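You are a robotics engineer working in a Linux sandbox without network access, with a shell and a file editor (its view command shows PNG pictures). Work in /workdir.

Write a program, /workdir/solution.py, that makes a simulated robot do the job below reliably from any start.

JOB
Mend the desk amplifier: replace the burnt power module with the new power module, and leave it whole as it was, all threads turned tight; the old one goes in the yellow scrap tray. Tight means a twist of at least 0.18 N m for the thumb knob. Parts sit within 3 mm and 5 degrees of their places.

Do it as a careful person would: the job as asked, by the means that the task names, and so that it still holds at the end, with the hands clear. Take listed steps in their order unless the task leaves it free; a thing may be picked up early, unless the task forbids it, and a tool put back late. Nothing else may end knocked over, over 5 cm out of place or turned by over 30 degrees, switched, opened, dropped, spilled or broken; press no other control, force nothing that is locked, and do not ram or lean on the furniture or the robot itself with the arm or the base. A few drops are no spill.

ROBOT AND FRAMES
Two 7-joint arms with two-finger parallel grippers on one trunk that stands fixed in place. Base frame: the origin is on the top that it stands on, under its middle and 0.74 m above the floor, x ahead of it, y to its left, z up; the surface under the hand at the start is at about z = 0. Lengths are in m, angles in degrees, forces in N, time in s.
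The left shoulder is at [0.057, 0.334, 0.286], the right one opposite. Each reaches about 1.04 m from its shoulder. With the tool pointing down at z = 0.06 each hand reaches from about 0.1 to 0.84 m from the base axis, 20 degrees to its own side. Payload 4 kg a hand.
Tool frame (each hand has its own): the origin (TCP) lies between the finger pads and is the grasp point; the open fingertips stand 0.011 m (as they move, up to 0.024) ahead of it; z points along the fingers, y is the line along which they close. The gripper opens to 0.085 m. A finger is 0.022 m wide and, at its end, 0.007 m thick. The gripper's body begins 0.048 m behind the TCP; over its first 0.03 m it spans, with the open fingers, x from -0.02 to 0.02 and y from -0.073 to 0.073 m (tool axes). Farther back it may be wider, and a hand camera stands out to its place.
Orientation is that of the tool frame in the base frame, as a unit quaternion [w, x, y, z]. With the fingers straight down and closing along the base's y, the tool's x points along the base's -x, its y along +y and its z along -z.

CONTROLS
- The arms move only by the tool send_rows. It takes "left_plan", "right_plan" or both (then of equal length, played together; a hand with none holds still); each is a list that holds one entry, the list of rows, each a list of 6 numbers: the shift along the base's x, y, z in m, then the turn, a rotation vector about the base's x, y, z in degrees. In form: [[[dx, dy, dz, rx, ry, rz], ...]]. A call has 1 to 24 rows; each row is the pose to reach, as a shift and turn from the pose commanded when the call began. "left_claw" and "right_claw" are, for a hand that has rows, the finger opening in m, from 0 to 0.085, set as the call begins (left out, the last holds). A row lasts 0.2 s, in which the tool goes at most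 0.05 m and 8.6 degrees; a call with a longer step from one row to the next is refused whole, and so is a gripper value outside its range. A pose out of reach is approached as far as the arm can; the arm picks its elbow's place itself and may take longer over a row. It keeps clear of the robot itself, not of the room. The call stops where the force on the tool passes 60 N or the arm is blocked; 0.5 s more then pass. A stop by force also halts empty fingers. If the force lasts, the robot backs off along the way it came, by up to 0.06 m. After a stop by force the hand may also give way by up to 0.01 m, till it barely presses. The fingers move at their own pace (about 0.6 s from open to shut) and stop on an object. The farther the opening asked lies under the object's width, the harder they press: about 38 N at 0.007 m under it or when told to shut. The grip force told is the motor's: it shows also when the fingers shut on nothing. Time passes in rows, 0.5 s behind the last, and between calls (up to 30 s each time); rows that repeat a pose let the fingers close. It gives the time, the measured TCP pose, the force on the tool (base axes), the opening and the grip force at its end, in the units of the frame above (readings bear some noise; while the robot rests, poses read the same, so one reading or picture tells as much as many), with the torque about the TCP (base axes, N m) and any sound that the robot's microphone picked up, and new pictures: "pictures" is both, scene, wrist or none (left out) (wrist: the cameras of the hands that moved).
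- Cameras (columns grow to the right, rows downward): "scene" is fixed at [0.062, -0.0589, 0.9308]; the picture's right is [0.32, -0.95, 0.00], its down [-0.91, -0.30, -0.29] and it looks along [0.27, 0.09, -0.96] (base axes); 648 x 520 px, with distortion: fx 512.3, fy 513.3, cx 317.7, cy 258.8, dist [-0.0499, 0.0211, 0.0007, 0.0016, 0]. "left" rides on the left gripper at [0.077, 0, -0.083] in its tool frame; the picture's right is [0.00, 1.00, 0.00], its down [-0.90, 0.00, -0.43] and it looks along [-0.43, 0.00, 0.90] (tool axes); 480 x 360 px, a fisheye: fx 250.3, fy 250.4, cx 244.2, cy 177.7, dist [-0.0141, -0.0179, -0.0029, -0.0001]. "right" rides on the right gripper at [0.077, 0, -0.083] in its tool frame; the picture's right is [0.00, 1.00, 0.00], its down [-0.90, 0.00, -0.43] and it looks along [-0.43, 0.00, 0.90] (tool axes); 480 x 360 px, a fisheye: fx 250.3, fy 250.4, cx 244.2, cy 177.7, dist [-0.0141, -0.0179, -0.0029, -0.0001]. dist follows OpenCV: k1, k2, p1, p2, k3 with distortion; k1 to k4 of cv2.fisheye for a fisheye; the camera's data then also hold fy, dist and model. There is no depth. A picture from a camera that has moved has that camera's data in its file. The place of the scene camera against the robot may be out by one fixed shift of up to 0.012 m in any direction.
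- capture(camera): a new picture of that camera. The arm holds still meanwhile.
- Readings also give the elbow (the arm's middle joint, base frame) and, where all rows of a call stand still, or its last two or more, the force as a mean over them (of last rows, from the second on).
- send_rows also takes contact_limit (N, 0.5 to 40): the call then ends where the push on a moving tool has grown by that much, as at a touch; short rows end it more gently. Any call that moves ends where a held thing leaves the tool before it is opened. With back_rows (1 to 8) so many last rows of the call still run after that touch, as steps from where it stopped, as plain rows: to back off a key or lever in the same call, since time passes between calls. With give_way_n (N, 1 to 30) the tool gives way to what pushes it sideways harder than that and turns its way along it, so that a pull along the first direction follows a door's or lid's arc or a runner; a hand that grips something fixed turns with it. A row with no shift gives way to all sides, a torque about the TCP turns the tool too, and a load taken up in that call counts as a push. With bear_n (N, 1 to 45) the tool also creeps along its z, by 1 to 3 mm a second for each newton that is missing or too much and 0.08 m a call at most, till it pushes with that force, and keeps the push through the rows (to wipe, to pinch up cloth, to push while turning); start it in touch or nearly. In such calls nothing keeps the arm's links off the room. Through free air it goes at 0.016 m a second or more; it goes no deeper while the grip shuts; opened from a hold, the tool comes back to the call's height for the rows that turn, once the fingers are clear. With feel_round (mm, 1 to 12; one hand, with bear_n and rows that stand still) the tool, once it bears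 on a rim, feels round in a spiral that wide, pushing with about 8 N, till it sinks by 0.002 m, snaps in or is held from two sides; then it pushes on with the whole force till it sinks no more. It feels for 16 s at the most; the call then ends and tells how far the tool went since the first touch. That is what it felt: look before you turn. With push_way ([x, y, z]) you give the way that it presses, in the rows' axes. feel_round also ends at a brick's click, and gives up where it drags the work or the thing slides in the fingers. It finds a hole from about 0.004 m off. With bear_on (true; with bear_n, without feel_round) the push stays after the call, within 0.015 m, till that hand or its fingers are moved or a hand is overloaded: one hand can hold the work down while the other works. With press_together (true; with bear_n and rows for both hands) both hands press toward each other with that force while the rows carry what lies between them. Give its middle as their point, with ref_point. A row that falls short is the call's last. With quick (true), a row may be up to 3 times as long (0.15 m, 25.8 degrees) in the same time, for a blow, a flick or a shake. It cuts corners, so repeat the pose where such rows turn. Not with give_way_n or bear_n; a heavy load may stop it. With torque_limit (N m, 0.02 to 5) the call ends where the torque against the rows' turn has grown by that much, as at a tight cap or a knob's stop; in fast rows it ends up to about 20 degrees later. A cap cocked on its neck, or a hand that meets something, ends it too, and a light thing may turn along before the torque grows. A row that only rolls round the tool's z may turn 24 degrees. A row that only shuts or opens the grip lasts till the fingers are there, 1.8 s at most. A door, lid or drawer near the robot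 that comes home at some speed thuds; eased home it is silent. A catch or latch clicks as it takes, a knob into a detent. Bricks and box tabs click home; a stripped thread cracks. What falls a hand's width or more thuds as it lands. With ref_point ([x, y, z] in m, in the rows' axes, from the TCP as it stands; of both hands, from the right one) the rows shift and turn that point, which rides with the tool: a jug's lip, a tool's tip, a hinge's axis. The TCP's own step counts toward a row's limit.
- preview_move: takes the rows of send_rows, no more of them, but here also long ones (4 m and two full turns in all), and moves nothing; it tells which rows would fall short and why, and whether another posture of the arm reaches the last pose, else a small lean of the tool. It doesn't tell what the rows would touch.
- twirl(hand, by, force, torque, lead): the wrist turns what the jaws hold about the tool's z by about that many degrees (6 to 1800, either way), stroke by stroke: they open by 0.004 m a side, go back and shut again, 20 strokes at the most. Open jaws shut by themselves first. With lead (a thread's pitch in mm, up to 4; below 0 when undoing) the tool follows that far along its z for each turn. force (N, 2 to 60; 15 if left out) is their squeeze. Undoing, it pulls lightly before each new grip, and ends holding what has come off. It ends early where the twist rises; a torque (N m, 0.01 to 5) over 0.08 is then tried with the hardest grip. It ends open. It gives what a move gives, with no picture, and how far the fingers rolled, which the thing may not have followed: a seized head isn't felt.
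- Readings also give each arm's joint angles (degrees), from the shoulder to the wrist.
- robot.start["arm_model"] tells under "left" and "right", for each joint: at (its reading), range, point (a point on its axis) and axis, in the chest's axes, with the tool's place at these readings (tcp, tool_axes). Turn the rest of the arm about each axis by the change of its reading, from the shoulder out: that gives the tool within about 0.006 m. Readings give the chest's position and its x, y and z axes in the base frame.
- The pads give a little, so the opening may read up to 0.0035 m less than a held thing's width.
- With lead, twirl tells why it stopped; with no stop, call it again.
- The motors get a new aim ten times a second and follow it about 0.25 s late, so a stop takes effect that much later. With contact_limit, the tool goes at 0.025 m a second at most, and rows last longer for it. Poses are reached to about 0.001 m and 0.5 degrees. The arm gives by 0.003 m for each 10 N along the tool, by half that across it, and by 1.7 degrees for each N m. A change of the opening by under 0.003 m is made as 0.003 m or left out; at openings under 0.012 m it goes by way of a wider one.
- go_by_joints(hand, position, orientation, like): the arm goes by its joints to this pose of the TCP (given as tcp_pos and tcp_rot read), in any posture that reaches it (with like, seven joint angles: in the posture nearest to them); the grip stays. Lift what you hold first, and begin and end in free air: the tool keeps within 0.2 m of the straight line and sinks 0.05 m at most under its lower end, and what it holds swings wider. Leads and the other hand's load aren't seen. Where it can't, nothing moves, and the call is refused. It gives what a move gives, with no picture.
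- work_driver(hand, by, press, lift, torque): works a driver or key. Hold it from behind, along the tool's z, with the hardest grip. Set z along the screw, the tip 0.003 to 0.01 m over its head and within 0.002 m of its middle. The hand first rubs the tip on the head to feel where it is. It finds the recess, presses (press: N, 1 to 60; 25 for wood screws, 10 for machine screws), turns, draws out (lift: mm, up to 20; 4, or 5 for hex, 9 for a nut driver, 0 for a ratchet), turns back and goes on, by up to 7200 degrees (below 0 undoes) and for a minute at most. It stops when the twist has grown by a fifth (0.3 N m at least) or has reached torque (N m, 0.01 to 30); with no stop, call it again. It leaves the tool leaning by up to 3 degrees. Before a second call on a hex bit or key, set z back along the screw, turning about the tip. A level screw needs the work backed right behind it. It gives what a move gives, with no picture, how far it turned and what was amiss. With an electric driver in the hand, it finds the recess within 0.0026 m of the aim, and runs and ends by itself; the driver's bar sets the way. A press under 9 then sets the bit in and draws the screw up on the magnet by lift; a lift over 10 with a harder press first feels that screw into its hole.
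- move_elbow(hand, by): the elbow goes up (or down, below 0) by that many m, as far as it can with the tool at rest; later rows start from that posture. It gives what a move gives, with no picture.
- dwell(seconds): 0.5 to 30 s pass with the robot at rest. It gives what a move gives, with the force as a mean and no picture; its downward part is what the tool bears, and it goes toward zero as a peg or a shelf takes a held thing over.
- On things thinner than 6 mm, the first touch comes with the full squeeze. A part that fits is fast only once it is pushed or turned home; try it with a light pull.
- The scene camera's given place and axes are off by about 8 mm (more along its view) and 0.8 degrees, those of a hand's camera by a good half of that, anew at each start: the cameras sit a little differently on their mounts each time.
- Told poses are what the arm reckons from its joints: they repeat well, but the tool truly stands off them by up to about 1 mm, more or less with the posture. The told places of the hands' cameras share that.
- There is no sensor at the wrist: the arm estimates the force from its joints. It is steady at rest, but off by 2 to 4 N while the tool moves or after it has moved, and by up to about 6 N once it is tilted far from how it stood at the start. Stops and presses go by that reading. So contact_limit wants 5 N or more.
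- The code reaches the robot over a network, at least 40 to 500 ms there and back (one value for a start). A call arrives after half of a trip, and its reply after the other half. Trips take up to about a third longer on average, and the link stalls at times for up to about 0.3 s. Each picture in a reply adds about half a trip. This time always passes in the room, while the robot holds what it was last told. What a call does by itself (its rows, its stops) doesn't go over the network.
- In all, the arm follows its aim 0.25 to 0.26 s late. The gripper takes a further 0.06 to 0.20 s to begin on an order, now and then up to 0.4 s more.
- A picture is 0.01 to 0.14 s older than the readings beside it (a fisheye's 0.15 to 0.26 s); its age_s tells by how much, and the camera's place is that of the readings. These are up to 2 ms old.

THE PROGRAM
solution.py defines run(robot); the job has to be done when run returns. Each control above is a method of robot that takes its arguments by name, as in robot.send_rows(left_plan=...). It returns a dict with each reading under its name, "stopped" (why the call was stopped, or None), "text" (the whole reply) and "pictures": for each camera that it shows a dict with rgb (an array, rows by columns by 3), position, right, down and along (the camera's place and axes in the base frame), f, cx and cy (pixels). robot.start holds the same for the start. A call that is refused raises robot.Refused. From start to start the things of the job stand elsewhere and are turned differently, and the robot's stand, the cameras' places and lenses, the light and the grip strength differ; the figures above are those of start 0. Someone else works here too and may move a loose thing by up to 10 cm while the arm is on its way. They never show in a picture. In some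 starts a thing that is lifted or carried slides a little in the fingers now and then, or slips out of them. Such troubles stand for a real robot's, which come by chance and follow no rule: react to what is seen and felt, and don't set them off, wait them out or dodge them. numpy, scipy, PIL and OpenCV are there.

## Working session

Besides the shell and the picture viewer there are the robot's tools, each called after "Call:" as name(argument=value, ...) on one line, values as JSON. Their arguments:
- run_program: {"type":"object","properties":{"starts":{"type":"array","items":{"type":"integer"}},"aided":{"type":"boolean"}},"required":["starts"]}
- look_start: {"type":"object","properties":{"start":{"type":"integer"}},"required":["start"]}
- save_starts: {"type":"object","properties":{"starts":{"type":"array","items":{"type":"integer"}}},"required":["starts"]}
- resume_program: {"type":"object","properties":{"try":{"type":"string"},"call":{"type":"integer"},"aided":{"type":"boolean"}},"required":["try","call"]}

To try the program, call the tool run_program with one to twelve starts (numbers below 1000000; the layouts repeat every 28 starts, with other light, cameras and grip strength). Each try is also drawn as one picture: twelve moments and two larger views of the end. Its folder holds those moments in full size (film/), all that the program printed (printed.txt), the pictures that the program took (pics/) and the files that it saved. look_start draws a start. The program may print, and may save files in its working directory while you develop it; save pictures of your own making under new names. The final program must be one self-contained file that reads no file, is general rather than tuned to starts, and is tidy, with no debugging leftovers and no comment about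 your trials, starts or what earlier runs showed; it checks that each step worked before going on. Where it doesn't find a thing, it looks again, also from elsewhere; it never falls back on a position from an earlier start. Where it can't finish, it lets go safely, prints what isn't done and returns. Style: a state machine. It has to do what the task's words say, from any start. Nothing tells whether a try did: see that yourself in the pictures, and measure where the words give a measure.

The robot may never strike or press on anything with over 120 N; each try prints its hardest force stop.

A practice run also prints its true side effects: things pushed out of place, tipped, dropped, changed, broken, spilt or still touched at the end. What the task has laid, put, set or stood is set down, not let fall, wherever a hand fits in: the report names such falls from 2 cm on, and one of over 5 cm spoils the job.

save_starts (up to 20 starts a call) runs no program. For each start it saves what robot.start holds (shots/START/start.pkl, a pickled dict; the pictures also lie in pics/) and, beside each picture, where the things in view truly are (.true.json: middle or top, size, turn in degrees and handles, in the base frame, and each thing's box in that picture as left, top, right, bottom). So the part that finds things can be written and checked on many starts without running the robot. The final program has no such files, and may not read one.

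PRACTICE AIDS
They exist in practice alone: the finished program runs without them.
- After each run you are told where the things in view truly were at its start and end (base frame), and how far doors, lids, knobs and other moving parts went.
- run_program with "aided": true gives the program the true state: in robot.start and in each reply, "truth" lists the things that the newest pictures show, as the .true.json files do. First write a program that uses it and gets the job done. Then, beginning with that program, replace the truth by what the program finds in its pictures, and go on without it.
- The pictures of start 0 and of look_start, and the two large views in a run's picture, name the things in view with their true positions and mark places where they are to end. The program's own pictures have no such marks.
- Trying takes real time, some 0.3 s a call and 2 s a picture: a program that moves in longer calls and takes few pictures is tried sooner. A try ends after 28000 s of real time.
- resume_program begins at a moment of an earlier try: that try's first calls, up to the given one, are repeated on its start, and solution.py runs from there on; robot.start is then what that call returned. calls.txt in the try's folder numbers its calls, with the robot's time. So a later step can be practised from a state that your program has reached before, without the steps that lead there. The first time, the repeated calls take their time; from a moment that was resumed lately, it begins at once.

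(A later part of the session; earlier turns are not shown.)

```bash
cd /workdir; cat dev/src/40_bench.py
```

```text
# ---------------------------------------------------------------- skills

LAST_LOOK = 0.03        # height above the goal from which the hand looks once more
RUN_IN = 0.025          # the last stretch to a hold, which the hand goes along its fingers


@dataclass
class Fitting:
    """How a part goes onto its seat; heights count from there."""
    closer_looks: tuple         # heights from which to look again on the way down
    approach: float             # the height from which to feel the way
    leeway: float               # how high it may stay and yet be in
    asides: list                # shifts and turns to try where it catches


def ring(radius, count):
    return [(radius * math.cos(angle), radius * math.sin(angle), 0) for angle in np.arange(count) * math.tau / count]


MODULE_FITTING = Fitting((0.05,), 0.02, 0.0055, [(0, 0, 0), *ring(0.0012, 6), *ring(0.0024, 8)])
LID_FITTING = Fitting((), 0.038, 0.0035, [(0, 0, 0), *ring(0.0012, 6), (0, 0, 1), (0, 0, -1)])
KNOB_FITTING = Fitting((), 0.014, 0.0035, [(0, 0, 0), *ring(0.0012, 6), *ring(0.0024, 10)])


class Bench:
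    """The two hands, what is known about the things, and the skills to find and handle them."""

    LOOKOUTS = ((0.19, 0.0, 0.34), (0.2, -0.15, 0.28), (0.2, 0.15, 0.28), (0.22, -0.3, 0.29), (0.22, 0.3, 0.29),
                (0.06, -0.15, 0.24), (0.06, 0.15, 0.24), (0.34, -0.15, 0.3), (0.34, 0.15, 0.3))

    def __init__(self, robot):
        self.link = Link(robot)
        self.case, self.lid, self.knob, self.tray = make_case(), make_lid(), make_knob(), make_tray()
        self.old, self.new = make_burnt_module(), make_module("new module", NOT_RED)
        self.lid.put(LID_SEAT, self.case)
        self.knob.put(KNOB_SEAT, self.case)
        self.old.put(MODULE_SEAT, self.case)
        self.room = Room([self.case, self.tray, self.lid, self.new, self.old, self.knob])
        self.hands = [Hand(self.link, self.room, name) for name in HANDS]
        self.hands[0].other, self.hands[1].other = self.hands[::-1]
        self.overviews = []
        self.last_hold, self.failures = (), Counter()       # holds count by hand and grip, and by their width
        self.taken_spots = []

    def face_of(self, thing):
        """What shows where a thing is: for the amplifier and its parts, the lid or else the open case."""
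        if thing.base is self.case:
            return self.lid if self.lid.carrier is self.case else self.case
        return thing.base

    # Looking

    def look_round(self, hand, spot, yaw=0.0, count=4):
        """Views from one spot, between which only the last joint turns, by quarter turns as far as there is room."""
        stance = hand.stance([pointing_down(*spot, yaw)])
        if not stance.usable:
            return []
        rolls = np.clip(sorted(wrapped(stance.posture[6] + np.arange(0, 360, 90)), key=abs), -168, 168)
        postures = np.array([[*stance.posture[:6], roll] for roll in rolls])
        postures = postures[hand.gaps(postures, hand.other.parked_posture)[:, :4].min(axis=1) > LEAST_GAP][:count]
        views = []
        for posture in sorted(postures, key=lambda posture: posture[6], reverse=bool(hand.posture[6] > 0)):
            hand.travel(posture)
            views.append(hand.look())
        return views

    def survey_from(self, spot):
        return self.look_round(max(self.hands, key=lambda hand: hand.stance([pointing_down(*spot)]).merit), spot)

    def recognise(self, thing, views, near=False):
        """The pose of a thing in these views, where no other thing stands, and the share of edges for it."""
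        grid = Grid(thing.pose[:2, 3], (0.2, 0.2), 0.002) if near else GROUND
        barred = self.room.off_table(grid)
        for other in self.room.standing(but=[thing]):
            barred |= grid.covered_by(other.pose, other.size, 0.005)
        return find(thing, views, grid, thing.pose[2, 3], barred)

    def notice(self, thing, views, near=False):
        """Take over the thing's pose if the views show it; True if they do."""
        face = self.face_of(thing)
        pose = self.recognise(face, views, near)[0] if views else None
        if pose is not None:
            face.seen_at(pose)
        return pose is not None

    def make_out(self, thing, views):
        """Take over the pose of a loose thing, however it lies, after a closer look; True if the views show it."""
        room = self.room.around(thing)
        for middle in map(thing.middle, find_fallen(thing, views, likely_spots(thing, views, room), room)):
            closer = (self.survey_from(middle + [0, 0, 0.14]) + views)[:4]
            for pose in find_fallen(thing, closer, [middle], room):
                thing.seen_at(pose)
                if is_upside_down(thing, closer):
                    thing.seen_at(pose @ thing.lying(180))
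                return True
        return False

    def search(self, thing):
        """Look round the place where the thing was last, then from one lookout after the other."""
        shown_in = self.make_out if thing.grips else self.notice
        x, y, _ = last = thing.pose[:3, 3]
        for spot in ((x, y, 0.2), *sorted(self.LOOKOUTS, key=lambda lookout: np.linalg.norm(lookout - last))):
            views = self.survey_from(spot)
            if views and shown_in(thing, views):
                return
        raise Missing(f"the {thing.name} is nowhere to be seen")

    def calibrate(self, hand, high_views):
        """Find how the hand's camera sits, on the closed amplifier seen from high up and from close by."""
        high = self.lid.pose, high_views
        hand.lens = fit_lens(self.lid, [high])[0]
        low_views = self.look_round(hand, (*self.lid.pose[:2, 3], 0.14), count=3)
        if len(low_views) < 2 or not self.notice(self.case, low_views, near=True):
            raise Trouble("the amplifier was not seen from close by")
        for _ in range(2):
            hand.lens, support = fit_lens(self.lid, [high, (self.lid.pose, low_views)])
        if support < 0.8:
            raise Trouble(f"the views of the {hand.name} camera do not agree")
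        hand.calibrated = True
        self.notice(self.case, low_views, near=True)

    def map_ground(self):
        self.room.open_ground = open_ground(self.overviews, self.room.standing())

    def track(self, hand, thing):
        """Look, and bring the thing's pose up to date; gives the view."""
        view, face = hand.look(), self.face_of(thing)
        both_ends = face.period == 360 and hand.pose[2, 3] > 0.12 and share_shown(view, face, face.pose) > 0.95
        pose, support = fit_near(face, view, face.pose, (0, 180) if both_ends else (0,))
        if support < 0.7:
            pose, support = max((pose, support), self.recognise(face, [view], near=True), key=lambda fit: fit[1])
        if support < 0.55:
            thing.base.lost = True
            raise Trouble(f"the {thing.base.name} is no longer where it was")
        face.seen_at(pose)
        return view

    def confirm(self, hand, thing, tolerance):
        """Look, and make sure that a thing just let go is where it was put."""
        view = self.track(hand, thing)
        if self.face_of(thing) is not thing:
            pose, support = fit_near(thing, view, thing.pose)
            if support < 0.4 or apart(pose, thing.pose) > tolerance:
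                thing.put(levelled(thing.pose, 0.0))
                thing.lost = True
                raise Trouble(f"the {thing.name} is not where it was put")

    def look_at(self, thing):
        """Look straight down on a thing, with whichever hand gets there best."""
        choices = []
        for hand in self.hands:
            for yaw in range(0, 360, 90):
                stance = hand.stance([thing.pose @ pointing_down(z=0.16 - thing.pose[2, 3], yaw=yaw)])
                if stance.usable:
                    choices.append((stance.merit - hand.effort(stance), hand, stance))
        if not choices:
            raise Trouble(f"no hand can get above the {thing.name}")
        _, hand, stance = max(choices, key=lambda choice: choice[0])
        hand.travel(stance.posture)
        return self.track(hand, thing)

    def home_in(self, hand, thing, goal, vantages):
        """Go to each vantage (back, up) from the goal, and look at the thing there until it is seen at rest."""
        for back, up in vantages:
            for _ in range(4):
                aim = goal()
                hand.reach(raised(aim @ upright(x=-back), up))
                self.track(hand, thing)
                if apart(goal(), aim) > 0.02 or turned_apart(goal(), aim) > 20:
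                    raise Moved(f"the {thing.base.name} stands elsewhere now")
                if apart(goal(), aim) < 0.002 and turned_apart(goal(), aim) < 2:
                    break
            else:
                raise Moved(f"the {thing.base.name} does not keep still")

    # Choosing

    def free_spots(self, thing):
        """Merits and poses for a thing on the bare table: not far off, clear of all else and of the lid's spot."""
        free, reserved = self.room.open_ground > 0, []
        if thing is not self.lid and self.lid.carrier is self.case and self.old.carrier is self.case:
            reserved = [(pose, self.lid.size) for _, pose in self.free_spots(self.lid)[:1]]
        for other in self.room.standing(but=[thing] if thing.carrier is None else []):
            free &= ~GROUND.covered_by(other.pose, other.size)
        for hand in self.hands:
            free &= np.linalg.norm(GROUND.points[..., :2] - hand.arm.shoulder[:2], axis=2) > 0.08
        for pose, size in (*reserved, *self.taken_spots):
            free &= ~GROUND.covered_by(pose, size, 0.01)
        clearance = cv2.distanceTransform(np.uint8(free), cv2.DIST_L2, 5) * GROUND.cell
        middles = GROUND.points[::4, ::4].reshape(-1, 3)
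        yaws = np.arange(0, 180, 30)
        gaps = np.array([GROUND.read(clearance, middles[:, None] + placed(upright(yaw=yaw), thing.footprint())).min(1)
                         for yaw in yaws])
        merits = 2 * np.minimum(gaps, 0.04) - 0.25 * np.linalg.norm(middles - self.case.pose[:3, 3], axis=1)
        merits[gaps < 0.008] = -np.inf
        spots, further_turns = [], range(0, 360, 180 if thing.period == 180 else 90)
        while len(spots) < 12 * len(further_turns) and np.isfinite(merits.max()):
            turn, cell = np.unravel_index(merits.argmax(), merits.shape)
            spots += [(merits[turn, cell], upright(*middles[cell], yaws[turn] + more)) for more in further_turns]
            merits[:, np.linalg.norm(middles - middles[cell], axis=1) < 0.035] = -np.inf
        return spots

    def tray_spots(self):
        return [(0.0, self.tray.pose @ upright(z=TRAY_FLOOR, yaw=yaw)) for yaw in range(0, 360, 45)]

    @staticmethod
    def best_spot(hand, thing, offset, spots, touching=()):
        """Of these (merit, pose) pairs, the one to which the hand can best bring a thing held with that offset."""
        best = (-np.inf, None, Stance())
        for merit, pose in spots:
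            goal = pose @ inverse(offset)
            way = [raised(goal @ upright(x=-back), thing.lift(pose)) for back in (thing.stand_off, 0.0)] + [goal]
            stance = hand.stance(way, touching=touching, opening=0.06, load=thing.balls(offset))
            if stance.usable:
                merit += stance.merit - hand.effort(stance) / 2
                best = max(best, (merit, pose, stance), key=lambda choice: choice[0])
        return best

    def best_rest(self, hand, thing, offset, spots, ways):
        """The first of these ways to rest that the hand can bring about at one of the spots; gives pose and stance."""
        for _, way in ways:
            _, pose, stance = self.best_spot(hand, thing, offset, [(merit, spot @ way) for merit, spot in spots])
            if pose is not None:
                return pose, stance
        return None

    def holds(self, thing, pose, grips, **circumstances):
        """Merit, hand, grip and stance for each way in which a hand can come down on a thing in that pose."""
        holds, height = [], max(thing.lift(pose), 0.04)
        for grip in grips:
            goal = pose @ grip.pose
            way = [raised(goal @ upright(z=-RUN_IN * (1 - share)), share * height) for share in (1, 0.2, 0)]
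            way += [goal @ upright(z=-RUN_IN * share) for share in (0.67, 0.33, 0)]
            for hand in self.hands:
                if lean_of(goal) < MOST_LEAN and hand.stance([goal], opening=grip.opening, **circumstances).usable:
                    stance = hand.stance(way, opening=grip.opening, **circumstances)
                    doubt = 0.025 * (self.failures[hand, grip] + self.failures[grip.width])
                    if stance.usable:
                        holds.append((grip.merit + stance.merit - hand.effort(stance) - doubt, hand, grip, stance))
        return holds

    def with_outlook(self, thing, way, spots):
        """The spots, rated also by how well a thing that is laid down that way can then be turned further upright."""
        def rights_it(grip):
            return any(tilt_of(pose) < tilt_of(way) - 40 and lean_of(pose @ grip.pose) < EASY_LEAN
                       for _, pose in thing.ways_to_rest(inverse(grip.pose)))

        def outlook(spot):
            return max([-0.2, *(hold[0] for hold in self.holds(thing, spot @ way, grips, closely=True))])

        grips = [grip for grip in thing.spare_grips if lean_of(way @ grip.pose) < EASY_LEAN and rights_it(grip)]
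        return [(merit + outlook(spot), spot) for merit, spot in spots]

    # Handling

    def fetch(self, thing, spots, touching=()):
        """Get the thing into a hand that can bring it to one of the spots; out of a cramped place, shift it first."""
        if isinstance(thing.carrier, Hand):
            return thing.carrier
        onward = {(hand, grip): self.best_spot(hand, thing, inverse(grip.pose), spots, [thing, *touching])[0]
                  for hand in self.hands for grip in thing.grips}

        def useful_holds(pose):
            return best_first((merit + onward[hand, grip], hand, grip, stance)
                              for merit, hand, grip, stance in self.holds(thing, pose, thing.grips, touching=[thing])
                              if np.isfinite(onward[hand, grip]))

        holds = useful_holds(thing.pose)
        if not holds:
            self.shift(thing, [(merit + hold[0], pose) for merit, pose in self.free_spots(thing)
                               for hold in useful_holds(pose)[:1]])
        return self.pick(thing, *holds[0][1:])

    def shift(self, thing, spots):
        """Move a thing to one of the spots, on the way turning it as near upright as the arm allows; always raises."""
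        was_astray = thing.astray
        moves = [(merit + way[0], hand, grip, stance, way)
                 for merit, hand, grip, stance in self.holds(thing, thing.pose, thing.spare_grips, closely=True)
                 for way in thing.ways_to_rest(inverse(grip.pose))]
        for _, hand, grip, stance, way in best_first(moves):
            if self.best_rest(hand, thing, inverse(grip.pose), spots, [way]):
                spots = self.with_outlook(thing, way[1], spots)
                self.put_aside(self.pick(thing, hand, grip, stance), spots)
                thing.lost = was_astray
                raise Moved(f"the {thing.name} was shifted to where it can be gripped")
        raise Trouble(f"no hand can get at the {thing.name}")

    def pick(self, thing, hand, grip, stance):
        def goal():
            return thing.pose @ grip.pose

        self.last_hold = (hand, grip), grip.width
        hand.set_fingers(grip.opening)
        hand.travel(stance.posture)
        if not thing.astray:
            self.home_in(hand, thing, goal, [(0, thing.lift()), (0, LAST_LOOK)])
        self.come_down(hand, goal(), thing)
        hand.take(thing, grip, thing.pose)
        self.lift_out(hand)
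        return hand

    @staticmethod
    def lift_out(hand):
        """Raise the load, at first slowly, to where it is carried, and see how it sits."""
        height = hand.pose[2, 3] + hand.load.lift()
        hand.rise(hand.pose[2, 3] + 0.02, 0.002)
        hand.rise(height)
        hand.look()

    @staticmethod
    def come_down(hand, goal, thing):
        """Bring the open fingers down round the thing."""
        hand.reach(goal @ upright(z=-RUN_IN))
        if hand.lower(goal, 10, 0.003) and np.linalg.norm((hand.pose - goal)[:3, 3]) > 0.004:
            raise Trouble(f"the fingers met something above the {thing.name}")

    @staticmethod
    def touch_down(hand, goal, pose, leeway):
        """Lower the load until it bears on something; True if it is then within leeway of the pose's height."""
        if not hand.lower(raised(goal, -0.014), 8):
            raise Trouble(f"the {hand.load.name} did not come to rest")
        if hand.load.pose[2, 3] > pose[2, 3] + leeway:
            hand.look()
        return hand.load.pose[2, 3] < pose[2, 3] + leeway

    def set_down(self, hand, pose, carrier=None):
        """Lower the load from above this pose until it rests there, let go and draw back.

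        If it bears too early at one spot after another, it hangs lower in the fingers than was thought.
        """
        thing = hand.load
        goal = pose @ inverse(thing.offset)
        hand.reach(raised(goal, hand.pose[2, 3] - goal[2, 3]))
        hand.lower(raised(goal, 0.012), 10, 0.005)
        if not self.touch_down(hand, goal, pose, 0.008 * (1 + hand.early_landings)):
            hand.early_landings += 1
            self.taken_spots.append((pose, thing.size))
            raise Trouble(f"something lies where the {thing.name} was to go")
        rest = slid_to(pose, thing.pose)
        hand.let_go(rest if carrier is None else inverse(carrier.pose) @ rest, carrier)
        hand.rise(goal[2, 3] + thing.lift(pose))
        if thing.astray:
            raise Moved(f"the {thing.name} was let go before it stood upright")
        self.confirm(hand, thing, 0.015)

    def put_aside(self, hand, preferred=()):
        """Set the load down on the bare table, on one of the preferred spots if the hand gets there."""
        thing = hand.load
        ways = thing.ways_to_rest(thing.offset)
        rest = (self.best_rest(hand, thing, thing.offset, preferred, ways)
                or self.best_rest(hand, thing, thing.offset, self.free_spots(thing), ways))
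        if rest is None:
            raise Trouble(f"there is no free spot for the {thing.name}")
        pose, stance = rest
        try:
            hand.travel(stance.posture)
        except Blocked:
            self.taken_spots.append((pose, thing.size))
            raise
        self.set_down(hand, pose)

    def fit_in(self, thing, fitting, seats):
        """Bring a thing onto one of these seats on the amplifier; gives the hand, which still holds it.

        Where it catches, the hand draws back, looks again and tries a little aside.
        """
        spots = [(0.0, self.case.pose @ seat) for seat in seats]
        hand = self.fetch(thing, spots, [self.case])
        _, pose, stance = self.best_spot(hand, thing, thing.offset, spots, [self.case])
        if pose is None:
            raise Trouble(f"the {hand.name} hand cannot bring the {thing.name} to its place")
        seat = inverse(self.case.pose) @ pose
        hand.travel(stance.posture)
        vantages = [(thing.stand_off, thing.lift(seat)), *((0, up) for up in fitting.closer_looks)]
        for x, y, yaw in [(0, 0, 0), *fitting.asides]:
            def goal():
                return self.case.pose @ seat @ upright(x, y, 0, yaw) @ inverse(thing.offset)

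            self.home_in(hand, self.case, goal, vantages)
            vantages = vantages[-1:]
            height = raised(goal(), vantages[0][1])
            hand.reach(height)
            hand.reach(raised(goal(), fitting.approach))
            if self.touch_down(hand, goal(), seat, fitting.leeway):
                return hand
            hand.rise(height[2, 3])
        raise Trouble(f"the {thing.name} did not go into its place")
```

```bash
cd /workdir; cat dev/src/50_job.py
```

```text
# ---------------------------------------------------------------- the job

class State(Enum):
    SURVEY = "find the amplifier, the new module and the scrap tray"
    KNOB_OFF = "unscrew the thumb knob"
    LID_OFF = "take the lid off"
    OLD_OUT = "put the burnt module into the scrap tray"
    NEW_IN = "plug the new module in"
    LID_ON = "put the lid back on"
    KNOB_ON = "set the thumb knob on its stud"
    TIGHTEN = "turn the thumb knob tight"
    CLEAR = "draw the hands clear"
    DONE = "done"


class Job(Bench):
    """Each state is a method that does one step, checks it and names the next state."""

    TRIES = 24
    TIGHT = 0.30            # N m as the wrist estimates it; safely above the 0.18 N m that are asked for

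    def __init__(self, robot):
        super().__init__(robot)
        self.tries = dict.fromkeys(State, 0)
        self.closed_pose = None     # the closed case looks alike end for end; this is the way round first assumed
        self.thread, self.done_up = 0.0, 0.0        # degrees that the knob took to come off, and has gone back on

    def run(self, state=State.SURVEY):
        trouble = None
        while state is not State.DONE:
            self.tries[state] += 1
            if self.tries[state] > self.TRIES:
                return self.give_up(state)
            try:
                if trouble is not None:
                    self.recover(trouble)
                state, trouble = getattr(self, state.name.lower())(), None
            except Trouble as error:
                trouble = error
                print(f"While trying to {state.value}: {trouble}.")
                if isinstance(trouble, Missing):
                    self.tries[state] += self.TRIES // 2        # the whole search is only made twice
        print("The amplifier is mended.")

    def recover(self, trouble):
        """Draw back, empty the hands unless a thing has merely moved, and find again what is lost."""
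        self.draw_back()
        if not isinstance(trouble, Moved):
            self.failures.update(self.last_hold * (4 if isinstance(trouble, Refusal) else 1))
            for hand in self.hands:
                if hand.load is not None:
                    self.put_aside(hand)
        for thing in self.room.things:
            if (thing.lost or thing.astray) and self.overviews:
                self.search(thing)
        if self.tries[State.OLD_OUT] > self.TRIES // 2:
            self.leave_in_tray()
        for thing in self.room.things:
            if thing.astray:
                self.shift(thing, self.free_spots(thing))

    def leave_in_tray(self):
        """The burnt module may stay as it lies if it has fallen into the tray and is hard to take up again."""
        x, y, _ = self.old.middle(self.old.pose)
        if self.old.carrier is None and self.tray.box.distance((x, y, 0.02), self.tray.pose) < -0.01:
            self.old.put(inverse(self.tray.pose) @ self.old.pose, self.tray)

    def draw_back(self):
        for hand in self.hands:
            hand.rise(0.13 if hand.load is None else hand.pose[2, 3] + hand.load.lift())

    def give_up(self, state):
        """Say what is left, set down what is held, on a free spot or else right below, and draw back."""
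        states = list(State)
        print("Not done: " + "; ".join(left.value for left in states[states.index(state):-2]) + ".")
        for hand in self.hands:
            for way_out in (self.put_aside, self.lay_down):
                if hand.load is not None:
                    self.attempt(self.draw_back)
                    self.attempt(way_out, hand)
        self.attempt(self.draw_back)
        self.attempt(self.clear)

    @staticmethod
    def attempt(action, *arguments):
        try:
            action(*arguments)
        except Trouble as trouble:
            print(f"While letting go: {trouble}.")

    @staticmethod
    def lay_down(hand):
        hand.lower(raised(hand.aim, -0.01 - hand.load.pose[2, 3]), 8)
        hand.let_go(hand.load.pose)

    # The states

    def survey(self):
        for hand in self.hands:
            hand.park()
        lookout = self.LOOKOUTS[(self.tries[State.SURVEY] - 1) % len(self.LOOKOUTS)]
        for number, hand in enumerate(self.hands):
            if not hand.calibrated:
                views = self.look_round(hand, lookout, yaw=45 * number)
                if not self.notice(self.case, views):
                    raise Trouble("the amplifier was not seen")
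                self.overviews += views
                for thing in (self.tray, self.new):
                    self.notice(thing, self.overviews)
                self.map_ground()
                self.calibrate(hand, views)
        for thing in (self.tray, self.new):
            if not self.notice(thing, self.overviews):
                self.search(thing)
        self.map_ground()
        return State.KNOB_OFF

    def knob_off(self):
        if self.knob.carrier is self.case:
            self.unscrew(KNOB_SEAT)
        if isinstance(self.knob.carrier, Hand):
            self.put_aside(self.knob.carrier)
        return State.LID_OFF

    def lid_off(self):
        if self.lid.carrier is self.case:
            self.closed_pose = self.case.pose
        if self.lid.carrier is not None:
            self.put_aside(self.fetch(self.lid, self.free_spots(self.lid)))
        view = self.look_at(self.case)
        ways = [self.case.pose @ upright(yaw=half) for half in (0, 180)]
        shares = [share_tinted(view, placed(way, WINDINGS), YELLOW) for way in ways]
        if abs(shares[0] - shares[1]) < 0.25:
            raise Trouble("the transformer, which tells the ends of the case apart, was not seen")
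        self.case.put(ways[np.argmax(shares)])
        return State.OLD_OUT

    def old_out(self):
        if self.old.carrier is self.tray:
            return State.NEW_IN
        hand = self.fetch(self.old, self.tray_spots(), [self.tray])
        _, pose, stance = self.best_spot(hand, self.old, self.old.offset, self.tray_spots(), [self.tray])
        if pose is None:
            raise Trouble(f"the {hand.name} hand cannot reach the tray")
        spot = inverse(self.tray.pose) @ pose
        hand.travel(stance.posture)
        self.home_in(hand, self.tray, lambda: self.tray.pose @ spot @ inverse(self.old.offset),
                     [(0, self.old.lift(pose)), (0, 0.06)])
        self.set_down(hand, self.tray.pose @ spot, self.tray)
        return State.NEW_IN

    def new_in(self):
        hand = self.fit_in(self.new, MODULE_FITTING, [MODULE_SEAT])
        for force in (18, 28):
            if "snap" not in hand.sounds:
                hand.lower(raised(hand.aim, -0.012), force, 0.0005)
        if "snap" not in hand.sounds:
            raise Trouble("the new module did not snap home")
        self.release(hand, MODULE_SEAT)
        return State.LID_ON

    def lid_on(self):
        seat = LID_SEAT @ upright(yaw=180 * (turned_apart(self.case.pose, self.closed_pose) > 90))
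        self.release(self.fit_in(self.lid, LID_FITTING, [seat]), seat)
        return State.KNOB_ON

    def knob_on(self):
        seats = [THREAD_START @ upright(yaw=yaw) for yaw in range(0, 360, 45)]
        self.release(self.fit_in(self.knob, KNOB_FITTING, seats), THREAD_START)
        self.done_up = 0.0
        return State.TIGHTEN

    def tighten(self):
        """The knob is home once it has run down about as far as it ran up, and the twist has risen there."""
        hand = self.straddle_knob(self.knob.offset, 1)
        rolled, tight = hand.twirl("torque asked", self.thread + 360, by=900, force=20, lead=1.0, torque=self.TIGHT)
        self.done_up += rolled
        self.knob.put(raised(THREAD_START, max(-0.001 * self.done_up / 360, -0.0055)), self.case)
        self.release_knob(hand)
        if tight and self.done_up > 0.75 * self.thread:
            return State.CLEAR
        if not tight and self.done_up < self.thread + 360:
            raise Trouble("the turning stopped before the knob was tight")
        print("The thumb knob did not run down its thread as it should; it comes off again.")
        self.unscrew(self.knob.offset)
        return State.KNOB_ON

    def clear(self):
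        for hand in self.hands:
            hand.park()
        return State.DONE

    # Helpers of the states

    def release(self, hand, seat):
        """Leave the load on this seat on the amplifier, and see that it is there."""
        thing = hand.load
        hand.let_go(seat, self.case)
        hand.rise(0.135)
        self.confirm(hand, thing, 0.003)

    def release_knob(self, hand):
        hand.set_fingers(self.knob.grips[0].opening)
        hand.rise(0.135)
        self.track(hand, self.case)

    def unscrew(self, seat):
        """Turn the knob, which sits at that height, off its stud and lift it away."""
        hand, grip = self.straddle_knob(seat, -1), self.knob.grips[0]
        rolled, off = hand.twirl("come off", 4500, by=-1800, force=25, lead=-1.0)
        self.thread = max(self.thread, rolled)
        if not off:
            self.release_knob(hand)
            raise Trouble("the thumb knob did not come off")
        hand.take(self.knob, grip, hand.pose @ inverse(grip.pose))
        self.lift_out(hand)

    def straddle_knob(self, seat, way):
        """Bring open fingers round the knob, which sits at that height on its stud; gives the hand."""
        grip = self.knob.grips[0]
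        stances = {hand: hand.twirl_stance(self.case.pose @ seat @ grip.pose, LAST_LOOK, way,
                                           touching=[self.case], opening=grip.opening) for hand in self.hands}
        able = [hand for hand in self.hands if stances[hand].usable]
        if not able:
            raise Trouble("no arm has room to turn the thumb knob")
        hand = max(able, key=lambda hand: stances[hand].merit - hand.effort(stances[hand]))
        hand.set_fingers(grip.opening)
        hand.travel(stances[hand].posture)
        yaw = yaw_of(hand.aim)

        def goal():
            return upright(*(self.case.pose @ seat)[:3, 3], yaw) @ grip.pose

        self.home_in(hand, self.case, goal, [(0, LAST_LOOK)])
        self.come_down(hand, goal(), self.knob)
        return hand


def run(robot):
    Job(robot).run()
```

```bash
cd /workdir; cat runs/046_start95/printed.txt | head -30; ls runs/046_start95; grep -n "fit_load" runs/046_start95/trace.txt | head -60
```

```text
While trying to set the thumb knob on its stud: the thumb knob is not where it was put.
While trying to set the thumb knob on its stud: no hand can get at the thumb knob.
While trying to set the thumb knob on its stud: the thumb knob slipped out of the fingers.
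While trying to set the thumb knob on its stud: the thumb knob was let go before it stood upright.
While trying to set the thumb knob on its stud: the thumb knob was shifted to where it can be gripped.
The amplifier is mended.
calls.txt
film
film.png
log.pkl
pics
printed.txt
solution.py
trace.txt
```

```bash
cd /workdir; cat dev/src/22_things.py; grep -n "def fit_load" -A40 dev/src/2*.py | cut -d- -f3- | head -70
```

```text
# ---------------------------------------------------------------- the things

MOST_LEAN, EASY_LEAN = 62, 50
ALONG_Y = np.array([0.0, 1.0, 0.0])
FINGER_CORNERS = (-0.011, 0, 0.0225), (0.011, 0, 0.0225)
SHADES = np.array([(1 / 3, 1 / 3, 1 / 3), (-1, 0, 1), (-0.5, 1, -0.5)])
SHADE_BLUR = np.array([0.2, 0.06, 0.06])


@dataclass(eq=False)
class Colour:
    """How telling a colour is, and the ranges in which it is brighter, bluer and greener than the table, as logs."""
    weight: float
    ranges: list

    def within(self, shades):
        """How far these shades lie within the ranges, from 1 down to -1."""
        low, high = np.transpose(self.ranges)
        return np.clip((np.minimum(shades - low, high - shades) / SHADE_BLUR).min(axis=-1), -1, 1)


@dataclass(eq=False)
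class Grip:
    """The tool's pose in a thing's own frame, and the finger opening before and in the hold."""
    pose: np.ndarray
    opening: float
    width: float
    merit: float = 0.0


@dataclass(eq=False)
class Thing:
    """What a thing looks like, how it is held, and where it is."""
    name: str
    size: tuple                 # of the box that the arms keep out of
    parts: list                 # the solids that it is made of, from the foot up
    tint: tuple                 # mix of log colours that is 0 on the table and 1 or more on the thing
    level: float                # height at which that colour shows
    outline: np.ndarray
    details: np.ndarray = field(default_factory=lambda: np.zeros((0, 11)))
    screens: list = ()          # the parts that can hide its own edges
    paint: Colour = None        # its colour, if that is plain all over and others can lie on it
    period: float = 180         # the least turn after which it looks the same; 0 if it is round
    grips: list = ()            # holds that serve for fitting it
    spare_grips: list = ()      # holds that only serve for shifting it
    rests: tuple = (0,)         # tilts about the fingers' closing line at which it may be let go on the table
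    sides: tuple = ()           # tilts about its own y at which it lies on a side
    most_tilt: float = 180      # how far it may be found tipped
    hover: float = 0.095        # the height of its foot at which it is carried
    stand_off: float = 0.0      # how far a hand that holds it must draw back to see beneath it
    carrier: object = None      # the thing or hand that it moves with
    offset: np.ndarray = field(default_factory=upright)     # its pose on the carrier, or else in the base frame
    lost: bool = True

    @property
    def edges(self):
        return np.vstack([self.outline, self.details])

    @property
    def box(self):
        return Solid(self.size[0] / 2, self.size[1] / 2, (0, self.size[2]))

    @property
    def main_part(self):
        return max(self.parts, key=lambda part: part.colour.weight)

    @property
    def pose(self):
        return self.offset if self.carrier is None else self.carrier.pose @ self.offset

    @property
    def astray(self):
        """True if it lies loose, but not upright on the table."""
        return self.carrier is None and (tilt_of(self.pose) > 1 or self.pose[2, 3] > 0.001)

    @property
    def base(self):
        return self.carrier if isinstance(self.carrier, Thing) else self

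    def put(self, offset, carrier=None):
        self.offset, self.carrier, self.lost = offset, carrier, False

    def seen_at(self, pose):
        """Take over a measured pose, with the turn nearest to the former one among those that look alike.

        A round thing that lies tipped is instead taken with its y level, since fingers close along that.
        """
        turn = wrapped(yaw_of(self.pose) - yaw_of(pose))
        if self.period:
            turn = self.period * round(turn / self.period)
        elif tilt_of(pose) > 1:
            turn = math.degrees(math.atan2(pose[2, 1], pose[2, 0]))
        pose = pose @ upright(yaw=turn)
        self.lost = False
        self.base.put(pose if self.carrier is None else pose @ inverse(self.offset))

    def middle(self, pose):
        return placed(pose, (0, 0, self.size[2] / 2))

    def bottom(self, pose):
        """The height of its lowest point in that pose."""
        return min(placed(pose, part.corners)[:, 2].min() for part in self.parts)

    def above_table(self, pose):
        return raised(pose, max(0, -self.bottom(pose)))

    def lying(self, tilt, axis=ALONG_Y):
        """Its pose with that tilt, on the table and with its middle above the origin."""
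        pose = twist([0, 0, 0, *tilt * axis])
        return upright(*-self.middle(pose)[:2], -self.bottom(pose)) @ pose

    def lift(self, pose=None):
        """How far it has to rise from this pose, or from where it is, to be carried."""
        return self.hover - self.bottom(self.pose if pose is None else pose)

    def ways_to_rest(self, offset):
        """Merits and poses in which a hand that holds it with that offset can lay it on the table at the origin."""
        closing, ways = unit(offset[1, :3] * [1, 1, 0]), []
        for tilt, axis in [(tilt, closing) for tilt in self.rests] + [(tilt, ALONG_Y) for tilt in self.sides]:
            pose = self.lying(tilt, axis)
            tool = pose @ inverse(offset)
            fingers_level = abs(tool[2, 1]) < 0.35
            if lean_of(tool) < MOST_LEAN and fingers_level and placed(tool, FINGER_CORNERS)[:, 2].min() > -0.003:
                ways.append((-0.003 * abs(tilt) - 0.001 * lean_of(tool), pose))
        return best_first(ways)

    def footprint(self):
        """Points spread over its foot."""
        x, y = (np.linspace(-side / 2, side / 2, 2 + int(side / 0.015)) for side in self.size[:2])
        return np.stack(np.meshgrid(x, y, [0.0]), axis=-1).reshape(-1, 3)

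    def balls(self, pose):
        """Balls along the rim of its foot, and one in its top."""
        half = np.array(self.size[:2]) / 2 - 0.005
        rim = rectangle(*half, 0.005, BRIGHT, spacing=0.015)[:, :3]
        corners = np.array([(1, 1, 0), (1, -1, 0), (-1, 1, 0), (-1, -1, 0)]) * [*half, 0] + [0, 0, 0.005]
        centres = placed(pose, np.vstack([rim, corners]))
        top = *placed(pose, self.parts[-1].middle), self.parts[-1].half.min()
        return np.vstack([np.column_stack([centres, np.full(len(centres), 0.005)]), top])


ACROSS_X, ACROSS_Y, ACROSS_Z = [(0, 0, 90), (0, 0, -90)], [(0, 0, 0), (0, 0, 180)], [(90, 0, 0), (-90, 0, 0)]


def pinches(point, turns, width, leans=range(-180, 180, 15), merit=0.0):
    """Holds with the ends of the pads on either side of a point, the hand leaning every way about the closing line."""
    return [Grip(twist([*point, *turn]) @ FACE_DOWN @ twist([0, 0, 0, 0, lean, 0])
                 @ upright(x=aside, z=0.004 - fingertip_lead(width)), width + 0.014, width, merit - abs(aside))
            for turn in turns for lean in leans for aside in (0, -0.007, 0.007)]


def walls(x, y, height):
    """Four walls, each pair of them filling that range on either side of the middle."""
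    return [wall for side in (-1, 1) for wall in (Solid(sorted(side * np.array(x)), y[1], (0, height)),
                                                  Solid(x[1], sorted(side * np.array(y)), (0, height)))]


YELLOW = (0.0, 1.4, -1.4)
LID_SEAT = upright(z=0.042)
KNOB_SEAT = upright(z=0.068)
THREAD_START = upright(z=0.0735)
MODULE_SEAT = upright(x=0.040, z=0.007)
WINDINGS = np.array([(x, y, 0.03) for x in (-0.056, -0.048, -0.04) for y in (-0.016, 0.016)])
TRAY_FLOOR = 0.004

BLACK = Colour(1.0, [(-9, -0.38), (-0.15, 0.32), (-0.2, 0.1)])
BLUE = Colour(1.0, [(-9, 9), (0.24, 9), (-0.15, 0.1)])
RED = Colour(1.0, [(-9, 9), (-9, 0.1), (-9, -0.1)])
DARK = Colour(0.4, [(-9, -0.42), (-9, 9), (-0.2, 0.12)])
GREY = Colour(0.3, [(-9, 9), (0.05, 0.4), (-0.2, 0.12)])
AMBER = Colour(1.0, [(-9, 9), (-9, -0.3), (0.1, 9)])


def make_case():
    capacitors = [circle(0.0065, 0.0325, (-1.0, 0.0, 0.0), count=14, middle=(-0.004, y)) for y in (-0.034, 0.034)]
    parts = [Solid(0.072, 0.052, (0, 0.008)), Solid(0.004, 0.004, (0, 0.08), rounded=True),
             Solid((-0.066, -0.03), 0.024, (0, 0.04)), *walls((0.07, 0.072), (0.05, 0.064), 0.0493),
             *(Solid((-0.011, 0.003), (y - 0.007, y + 0.007), (0, 0.0325), rounded=True) for y in (-0.034, 0.034))]
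    return Thing("amplifier", (0.15, 0.135, 0.082), parts, (-1.6, 1.2, -0.3), 0.045,
                 rectangle(0.0718, 0.0518, 0.0493, (1.0, 0.0, 0.0)), np.vstack(capacitors))


def make_lid():
    vents = [straight((side * 0.038, y, 0.0101), (side * 0.064, y, 0.0101), DARK_BLUE, LINE, spacing=0.006)
             for side in (-1, 1) for y in np.linspace(-0.036, 0.036, 10)]
    ridge = Solid(0.026, 0.045, (0.0095, 0.026), BLUE)
    parts = [Solid(0.069, 0.049, (0, 0.0065), BLUE), Solid(0.075, 0.055, (0.0065, 0.0095), BLUE), ridge]
    return Thing("lid", (0.15, 0.11, 0.026), parts, (-2.3, -0.3, 1.7), 0.013,
                 rectangle(0.075, 0.055, 0.0095, (1.0, 0.0, -0.85), drop=0.003), np.vstack(vents), screens=[ridge],
                 grips=[Grip(pointing_down(z=0.0325, yaw=yaw), 0.075, 0.052) for yaw in (90, -90)],
                 spare_grips=pinches((0, 0, 0.018), ACROSS_X, 0.052, range(-30, 31, 15)),
                 paint=BLUE, most_tilt=60, hover=0.12, stand_off=0.055)


def make_knob():
    parts = [Solid(0.009, 0.009, (0, 0.0048), BLACK, True), Solid(0.0139, 0.0139, (0.0048, 0.014), BLACK, True)]
    yaws = range(0, 360, 45)
    return Thing("thumb knob", (0.028, 0.028, 0.014), parts, (-0.2, -0.2, -0.2), 0.011,
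                 circle(0.0139, 0.014, (-0.3, 0.8, 0.5), drop=0.0092, count=36), circle(0.003, 0.014, BRIGHT, count=14),
                 period=0, grips=[Grip(pointing_down(z=0.0245, yaw=yaw), 0.05, 0.0272) for yaw in yaws],
                 spare_grips=pinches((0, 0, 0.007), [(0, 0, yaw) for yaw in yaws], 0.0272),
                 rests=(*range(-45, 46, 15), -90, 90, 180), sides=(90,))


def make_module(name, board, soot=()):
    fins = [straight((x, -0.017, 0.035), (x, 0.009, 0.035), BRIGHT, LINE, spacing=0.004)
            for x in np.linspace(-0.0142, 0.0142, 7)]
    capacitors = [circle(0.0032, 0.021, np.negative(BRIGHT), count=10, middle=(x, 0.019)) for x in (-0.011, 0.011)]
    heat_sink = Solid(0.015, (-0.017, 0.009), (0.0106, 0.035), GREY)
    cans = [Solid((x - 0.004, x + 0.004), (0.015, 0.023), (0.0106, 0.021), DARK) for x in (-0.011, 0.011)]
    parts = [Solid((-0.0175, -0.0125), 0.018, (0, 0.009), DARK), Solid((0.0125, 0.0175), 0.0105, (0, 0.009), DARK),
             Solid(0.021, 0.027, (0.009, 0.0106), RED), *soot, *cans, heat_sink]
    spare_grips = pinches((0, -0.004, 0.0275), ACROSS_Y, 0.0258) + pinches((0, -0.004, 0.0275), ACROSS_X, 0.030)
    for point, turns, width in (((0, 0, 0.01), ACROSS_Y, 0.054), ((0, 0, 0.01), ACROSS_X, 0.042),
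                                *(((x, 0, 0.003), ACROSS_X, 0.005) for x in (-0.015, 0.015)),
                                *(((x, -0.004, 0.0175), ACROSS_Z, 0.035) for x in (-0.011, 0.011)),
                                *(((x, -0.025, 0.0098), ACROSS_Z, 0.0016) for x in (-0.014, 0.014))):
        spare_grips += pinches(point, turns, width, merit=-0.05)
    return Thing(name, (0.042, 0.054, 0.035), parts, (4.0, -5.0, 1.0), 0.011,
                 rectangle(0.021, 0.027, 0.01, board, drop=0.0007), np.vstack(fins + capacitors), screens=[heat_sink],
                 period=360, grips=[Grip(pointing_down(y=-0.004, z=0.046, yaw=yaw), 0.046, 0.0258) for yaw in (0, 180)],
                 spare_grips=spare_grips, rests=(*range(-30, 31, 15), 180), sides=(-103, 103))


def make_burnt_module():
    soot = Solid((-0.019, 0.011), (-0.003, 0.027), (0.0105, 0.0106), DARK, True)
    return make_module("burnt module", NOT_DARK_RED, [soot])


def make_tray():
    parts = [Solid(0.06, 0.05, (0, TRAY_FLOOR)), *walls((0.057, 0.06), (0.047, 0.05), 0.024)]
    return Thing("scrap tray", (0.12, 0.10, 0.04), parts, YELLOW, 0.02,
                 rectangle(0.0597, 0.0497, 0.024, (-0.3, -0.5, 1.0), drop=0.0045), paint=AMBER)


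dev/src/24_find.py:121:def fit_load(view, thing, gripped):
    """The offset in the tool of a thing that was gripped with that offset and may since have slid and tipped."""
    fits = [fit_pose([view], thing, view.tool @ gripped, IN_FINGERS, NARROW, view.tool @ PADS, (0, 0, slide, 0, 0, 0))
            for slide in np.arange(-0.002, 0.0125, 0.002)]
    pose, support = max(fits, key=lambda fit: fit[1] - 10 * np.linalg.norm(fit[0][:3, 3] - thing.pose[:3, 3]))
    return inverse(view.tool) @ pose, support


def open_ground(views, things):
    """For each cell of GROUND, its distance to the nearest spot not seen to be bare table or one of the things."""
    known = np.any([GROUND.covered_by(thing.pose, thing.size, 0.03) for thing in things], axis=0)
    bare = known.copy()
    disc = cv2.getStructuringElement(cv2.MORPH_ELLIPSE, (7, 7))
    for view in views:
        logs, seen = GROUND.project(view, 0.0)
        logs = cv2.GaussianBlur(logs - table_colour(view), (0, 0), 0.7).astype(np.float32)
        brightness = logs.mean(axis=2)
        plain = np.abs(logs - brightness[..., None]).max(axis=2) < 0.06
        plain &= cv2.morphologyEx(brightness, cv2.MORPH_GRADIENT, np.ones((3, 3))) < 0.11
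        plain &= brightness > -0.8
        labels = cv2.connectedComponents(cv2.erode(np.uint8(plain & seen | known), disc), connectivity=4)[1]
        bare |= cv2.dilate(np.uint8(np.isin(labels, labels[known & (labels > 0)])), disc) > 0
    inside, outside = (cv2.distanceTransform(np.uint8(mask), cv2.DIST_L2, 5) for mask in (bare, ~bare))
    return (inside - outside) * GROUND.cell
```

```bash
cd /workdir; sed -n 1,5p runs/046_start95/trace.txt | cut -c1-220; grep -n "" runs/046_start95/trace.txt | sed -n 195,275p | cut -c1-240; sed -n 158,176p runs/046_start95/calls.txt | cut -c1-260
```

```text
[0 0s] ===== SURVEY
[17 48s]   lens left s0.99 [ 77.9  -2.8 -74.1] err(0.3 0.0 0.0) 0 tilt 0
[34 97s]   lens right s0.98 [ 72.3   2.7 -82. ] err(0.3 -0.1 0.0) 0 tilt 0
[34 97s] ===== KNOB_OFF
[41 116s]   track l z0.123 lid s1.00 (0.2029 0.0287 0.0420) y84.5 t0.0 err(0.6 0.2 0.0) 0 tilt 0
158 532.2 s capture
159 533.2 s send_rows
160 535.9 s send_rows
161 537.1 s send_rows
162 539.8 s send_rows
163 542.1 s send_rows
164 542.3 s capture
165 544.7 s go_by_joints
166 545.6 s send_rows
167 545.8 s capture
168 546.8 s send_rows
169 547.9 s send_rows
170 551.2 s send_rows
171 552.3 s send_rows
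172 553.8 s send_rows
173 554.0 s capture
174 556.5 s go_by_joints
175 559.0 s go_by_joints
176 562.6 s go_by_joints
```

```bash
cd /workdir; ls dev; cat dev/build.sh; ls dev/*.py | head -40; cat dev/rec*.py 2>/dev/null | head -80
```

```text
build.sh
cam0.py
contacts.sh
e1.py
e2.py
fall.py
kin0.py
lib0.py
mock.py
mont.py
moved.py
recorder.py
slides.py
src
state.py
sub.py
t1.py
t2.py
t_plan.py
vis.py
#!/bin/bash
cd /workdir
if [ "$1" = final ]; then cat dev/src/*.py > solution.py; else cat dev/src/*.py dev/recorder.py $@ > solution.py; fi
python3 -c "import ast,sys; ast.parse(open('/workdir/solution.py').read())" && wc -l solution.py
dev/cam0.py
dev/e1.py
dev/e2.py
dev/fall.py
dev/kin0.py
dev/lib0.py
dev/mock.py
dev/mont.py
dev/moved.py
dev/recorder.py
dev/slides.py
dev/state.py
dev/sub.py
dev/t1.py
dev/t2.py
dev/t_plan.py
dev/vis.py

# ---- dev-only recorder
import pickle as _pickle, time as _time, traceback as _tb, builtins as _bi
_TRACE = open('trace.txt', 'w')
def _t(*a): _bi.print(*a, file=_TRACE, flush=True)
def print(*a): _bi.print(*a); _t('>>>', *a)
class _Rec:
    def __init__(s, robot):
        s._r = robot; s.Refused = robot.Refused; s.start = robot.start; s.log = []; s.tag = ''; s.truth = {}; s.t0 = _time.time(); s.clock = 0
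        if 'arm_model' not in s.start:
            s.start = dict(s.start); s.start['arm_model'] = _pickle.load(open('/workdir/shots/0/start.pkl', 'rb'))['arm_model']
        s._note('start', {}, s.start)
    def _note(s, name, kw, rep):
        d = {k: v for k, v in rep.items() if k != 'pictures'}
        d['pictures'] = {c: {**{k: v for k, v in p.items() if k != 'rgb'}, 'png': cv2.imencode('.png', np.ascontiguousarray(p['rgb']))[1]} for c, p in (rep.get('pictures') or {}).items()}
        for t in rep.get('truth') or []: s.truth[t['name']] = t
        if 'clock' in rep: s.clock = rep['clock']
        s.log.append(dict(call=name, kw=kw, rep=d, tag=s.tag, real=_time.time() - s.t0))
        if (rep.get('stopped') and ('contact_limit' not in kw or 'as much as was asked' not in rep['stopped'])) or 'leant' in rep.get('text', '') or rep.get('heard'):
            _t('   [%d %.0fs %s]' % (len(s.log) - 1, s.clock, name), rep.get('heard') or '', (rep.get('stopped') or '')[:110])
    def __getattr__(s, name):
        f = getattr(s._r, name)
        def call(**kw):
            try: rep = f(**kw)
            except s.Refused as e:
                _t('   REFUSED', name, e); s.log.append(dict(call=name, kw=kw, rep={'refused': str(e), 'pictures': {}}, tag=s.tag, real=_time.time() - s.t0)); raise
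            s._note(name, kw, rep); return rep
        return call
    def save(s):
        _pickle.dump(s.log, open('log.pkl', 'wb')); _t('calls', len(s.log), 'clock', s.clock, 'real %.0f' % (_time.time() - s.t0))
_run = run
def run(robot):
    global REC
    REC = _Rec(robot)
    try: _run(REC)
    except Exception: print(_tb.format_exc())
    finally: REC.save()
# ---- dev-only tracing
def _d(p): return '(%.4f %.4f %.4f) y%.1f t%.1f' % (*p[:3, 3], yaw_of(p), np.degrees(np.arccos(np.clip(abs(p[2, 2]), -1, 1))))
_NAMES = {'amplifier': 'amplifier case', 'lid': 'amplifier lid', 'thumb knob': 'thumb knob', 'new module': 'new power module', 'burnt module': 'burnt power module', 'scrap tray': 'yellow scrap tray'}
def _err(thing, pose):
    t = REC.truth.get(_NAMES[thing.name])
    if not t: return ''
    e = placed(upright(yaw=-yaw_of(pose)), pose[:3, 3] - [*t['centre'][:2], t['foot_top_z'][0]]) * 1e3
    return 'err(%.1f %.1f %.1f) %.0f tilt %s' % (*e, wrapped(yaw_of(pose) - t['yaw'], thing.period or 1), t.get('tilt'))
def _p(*a): _t('[%d %.0fs]' % (len(REC.log) - 1, REC.clock), *a)
def _snapshot(job):
    return dict(things={t.name: (t.offset.copy(), getattr(t.carrier, 'name', None), t.lost) for t in job.room.things},
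                hands={h.name: (h.lens, h.calibrated, h.held_width, h.gripped, h.aim) for h in job.hands},
                extra={k: v for k, v in vars(job).items() if isinstance(v, (int, float, bool, np.ndarray))})
def _restore(job, run, state, nth=0):
    L = _pickle.load(open('/workdir/runs/%s/log.pkl' % run, 'rb'))
    name, st, ground = [s for e in L for s in e.get('states', []) if s[0] == state][nth]
    named = {x.name: x for x in [*job.room.things, *job.hands]}
    for n, (off, car, lost) in st['things'].items(): named[n].put(off, named.get(car)); named[n].lost = lost
    for n, v in st['hands'].items(): h = named[n]; h.lens, h.calibrated, h.held_width, h.gripped, h.aim = v
    vars(job).update(st['extra']); job.room.open_ground = ground; job.overviews = [None]; REC.job = job
    return job
def _wrap(cls, name, before=None, after=None):
    f = getattr(cls, name)
    def g(*a, **k):
        if before: before(*a, **k)
        r = f(*a, **k)
        if after: after(r, *a, **k)
        return r
    setattr(cls, name, g)
for _s in State:
    if _s is not State.DONE:
        def _b(job, _s=_s):
            REC.tag = _s.name; _p('=====', _s.name); REC.job = job
            REC.log[-1].setdefault('states', []).append((_s.name, _snapshot(job), job.room.open_ground))
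        _wrap(Job, _s.name.lower(), _b)
_LAST = {}
_few = fit_near
def fit_near(thing, view, *a, **k):
    r = _few(thing, view, *a, **k); _LAST.setdefault('first', r[1]); _LAST['last'] = r; return r
_fl = fit_load
def fit_load(view, thing, gripped):
    o, s = _fl(view, thing, gripped)
    d = inverse(PADS) @ o @ inverse(gripped) @ PADS
```

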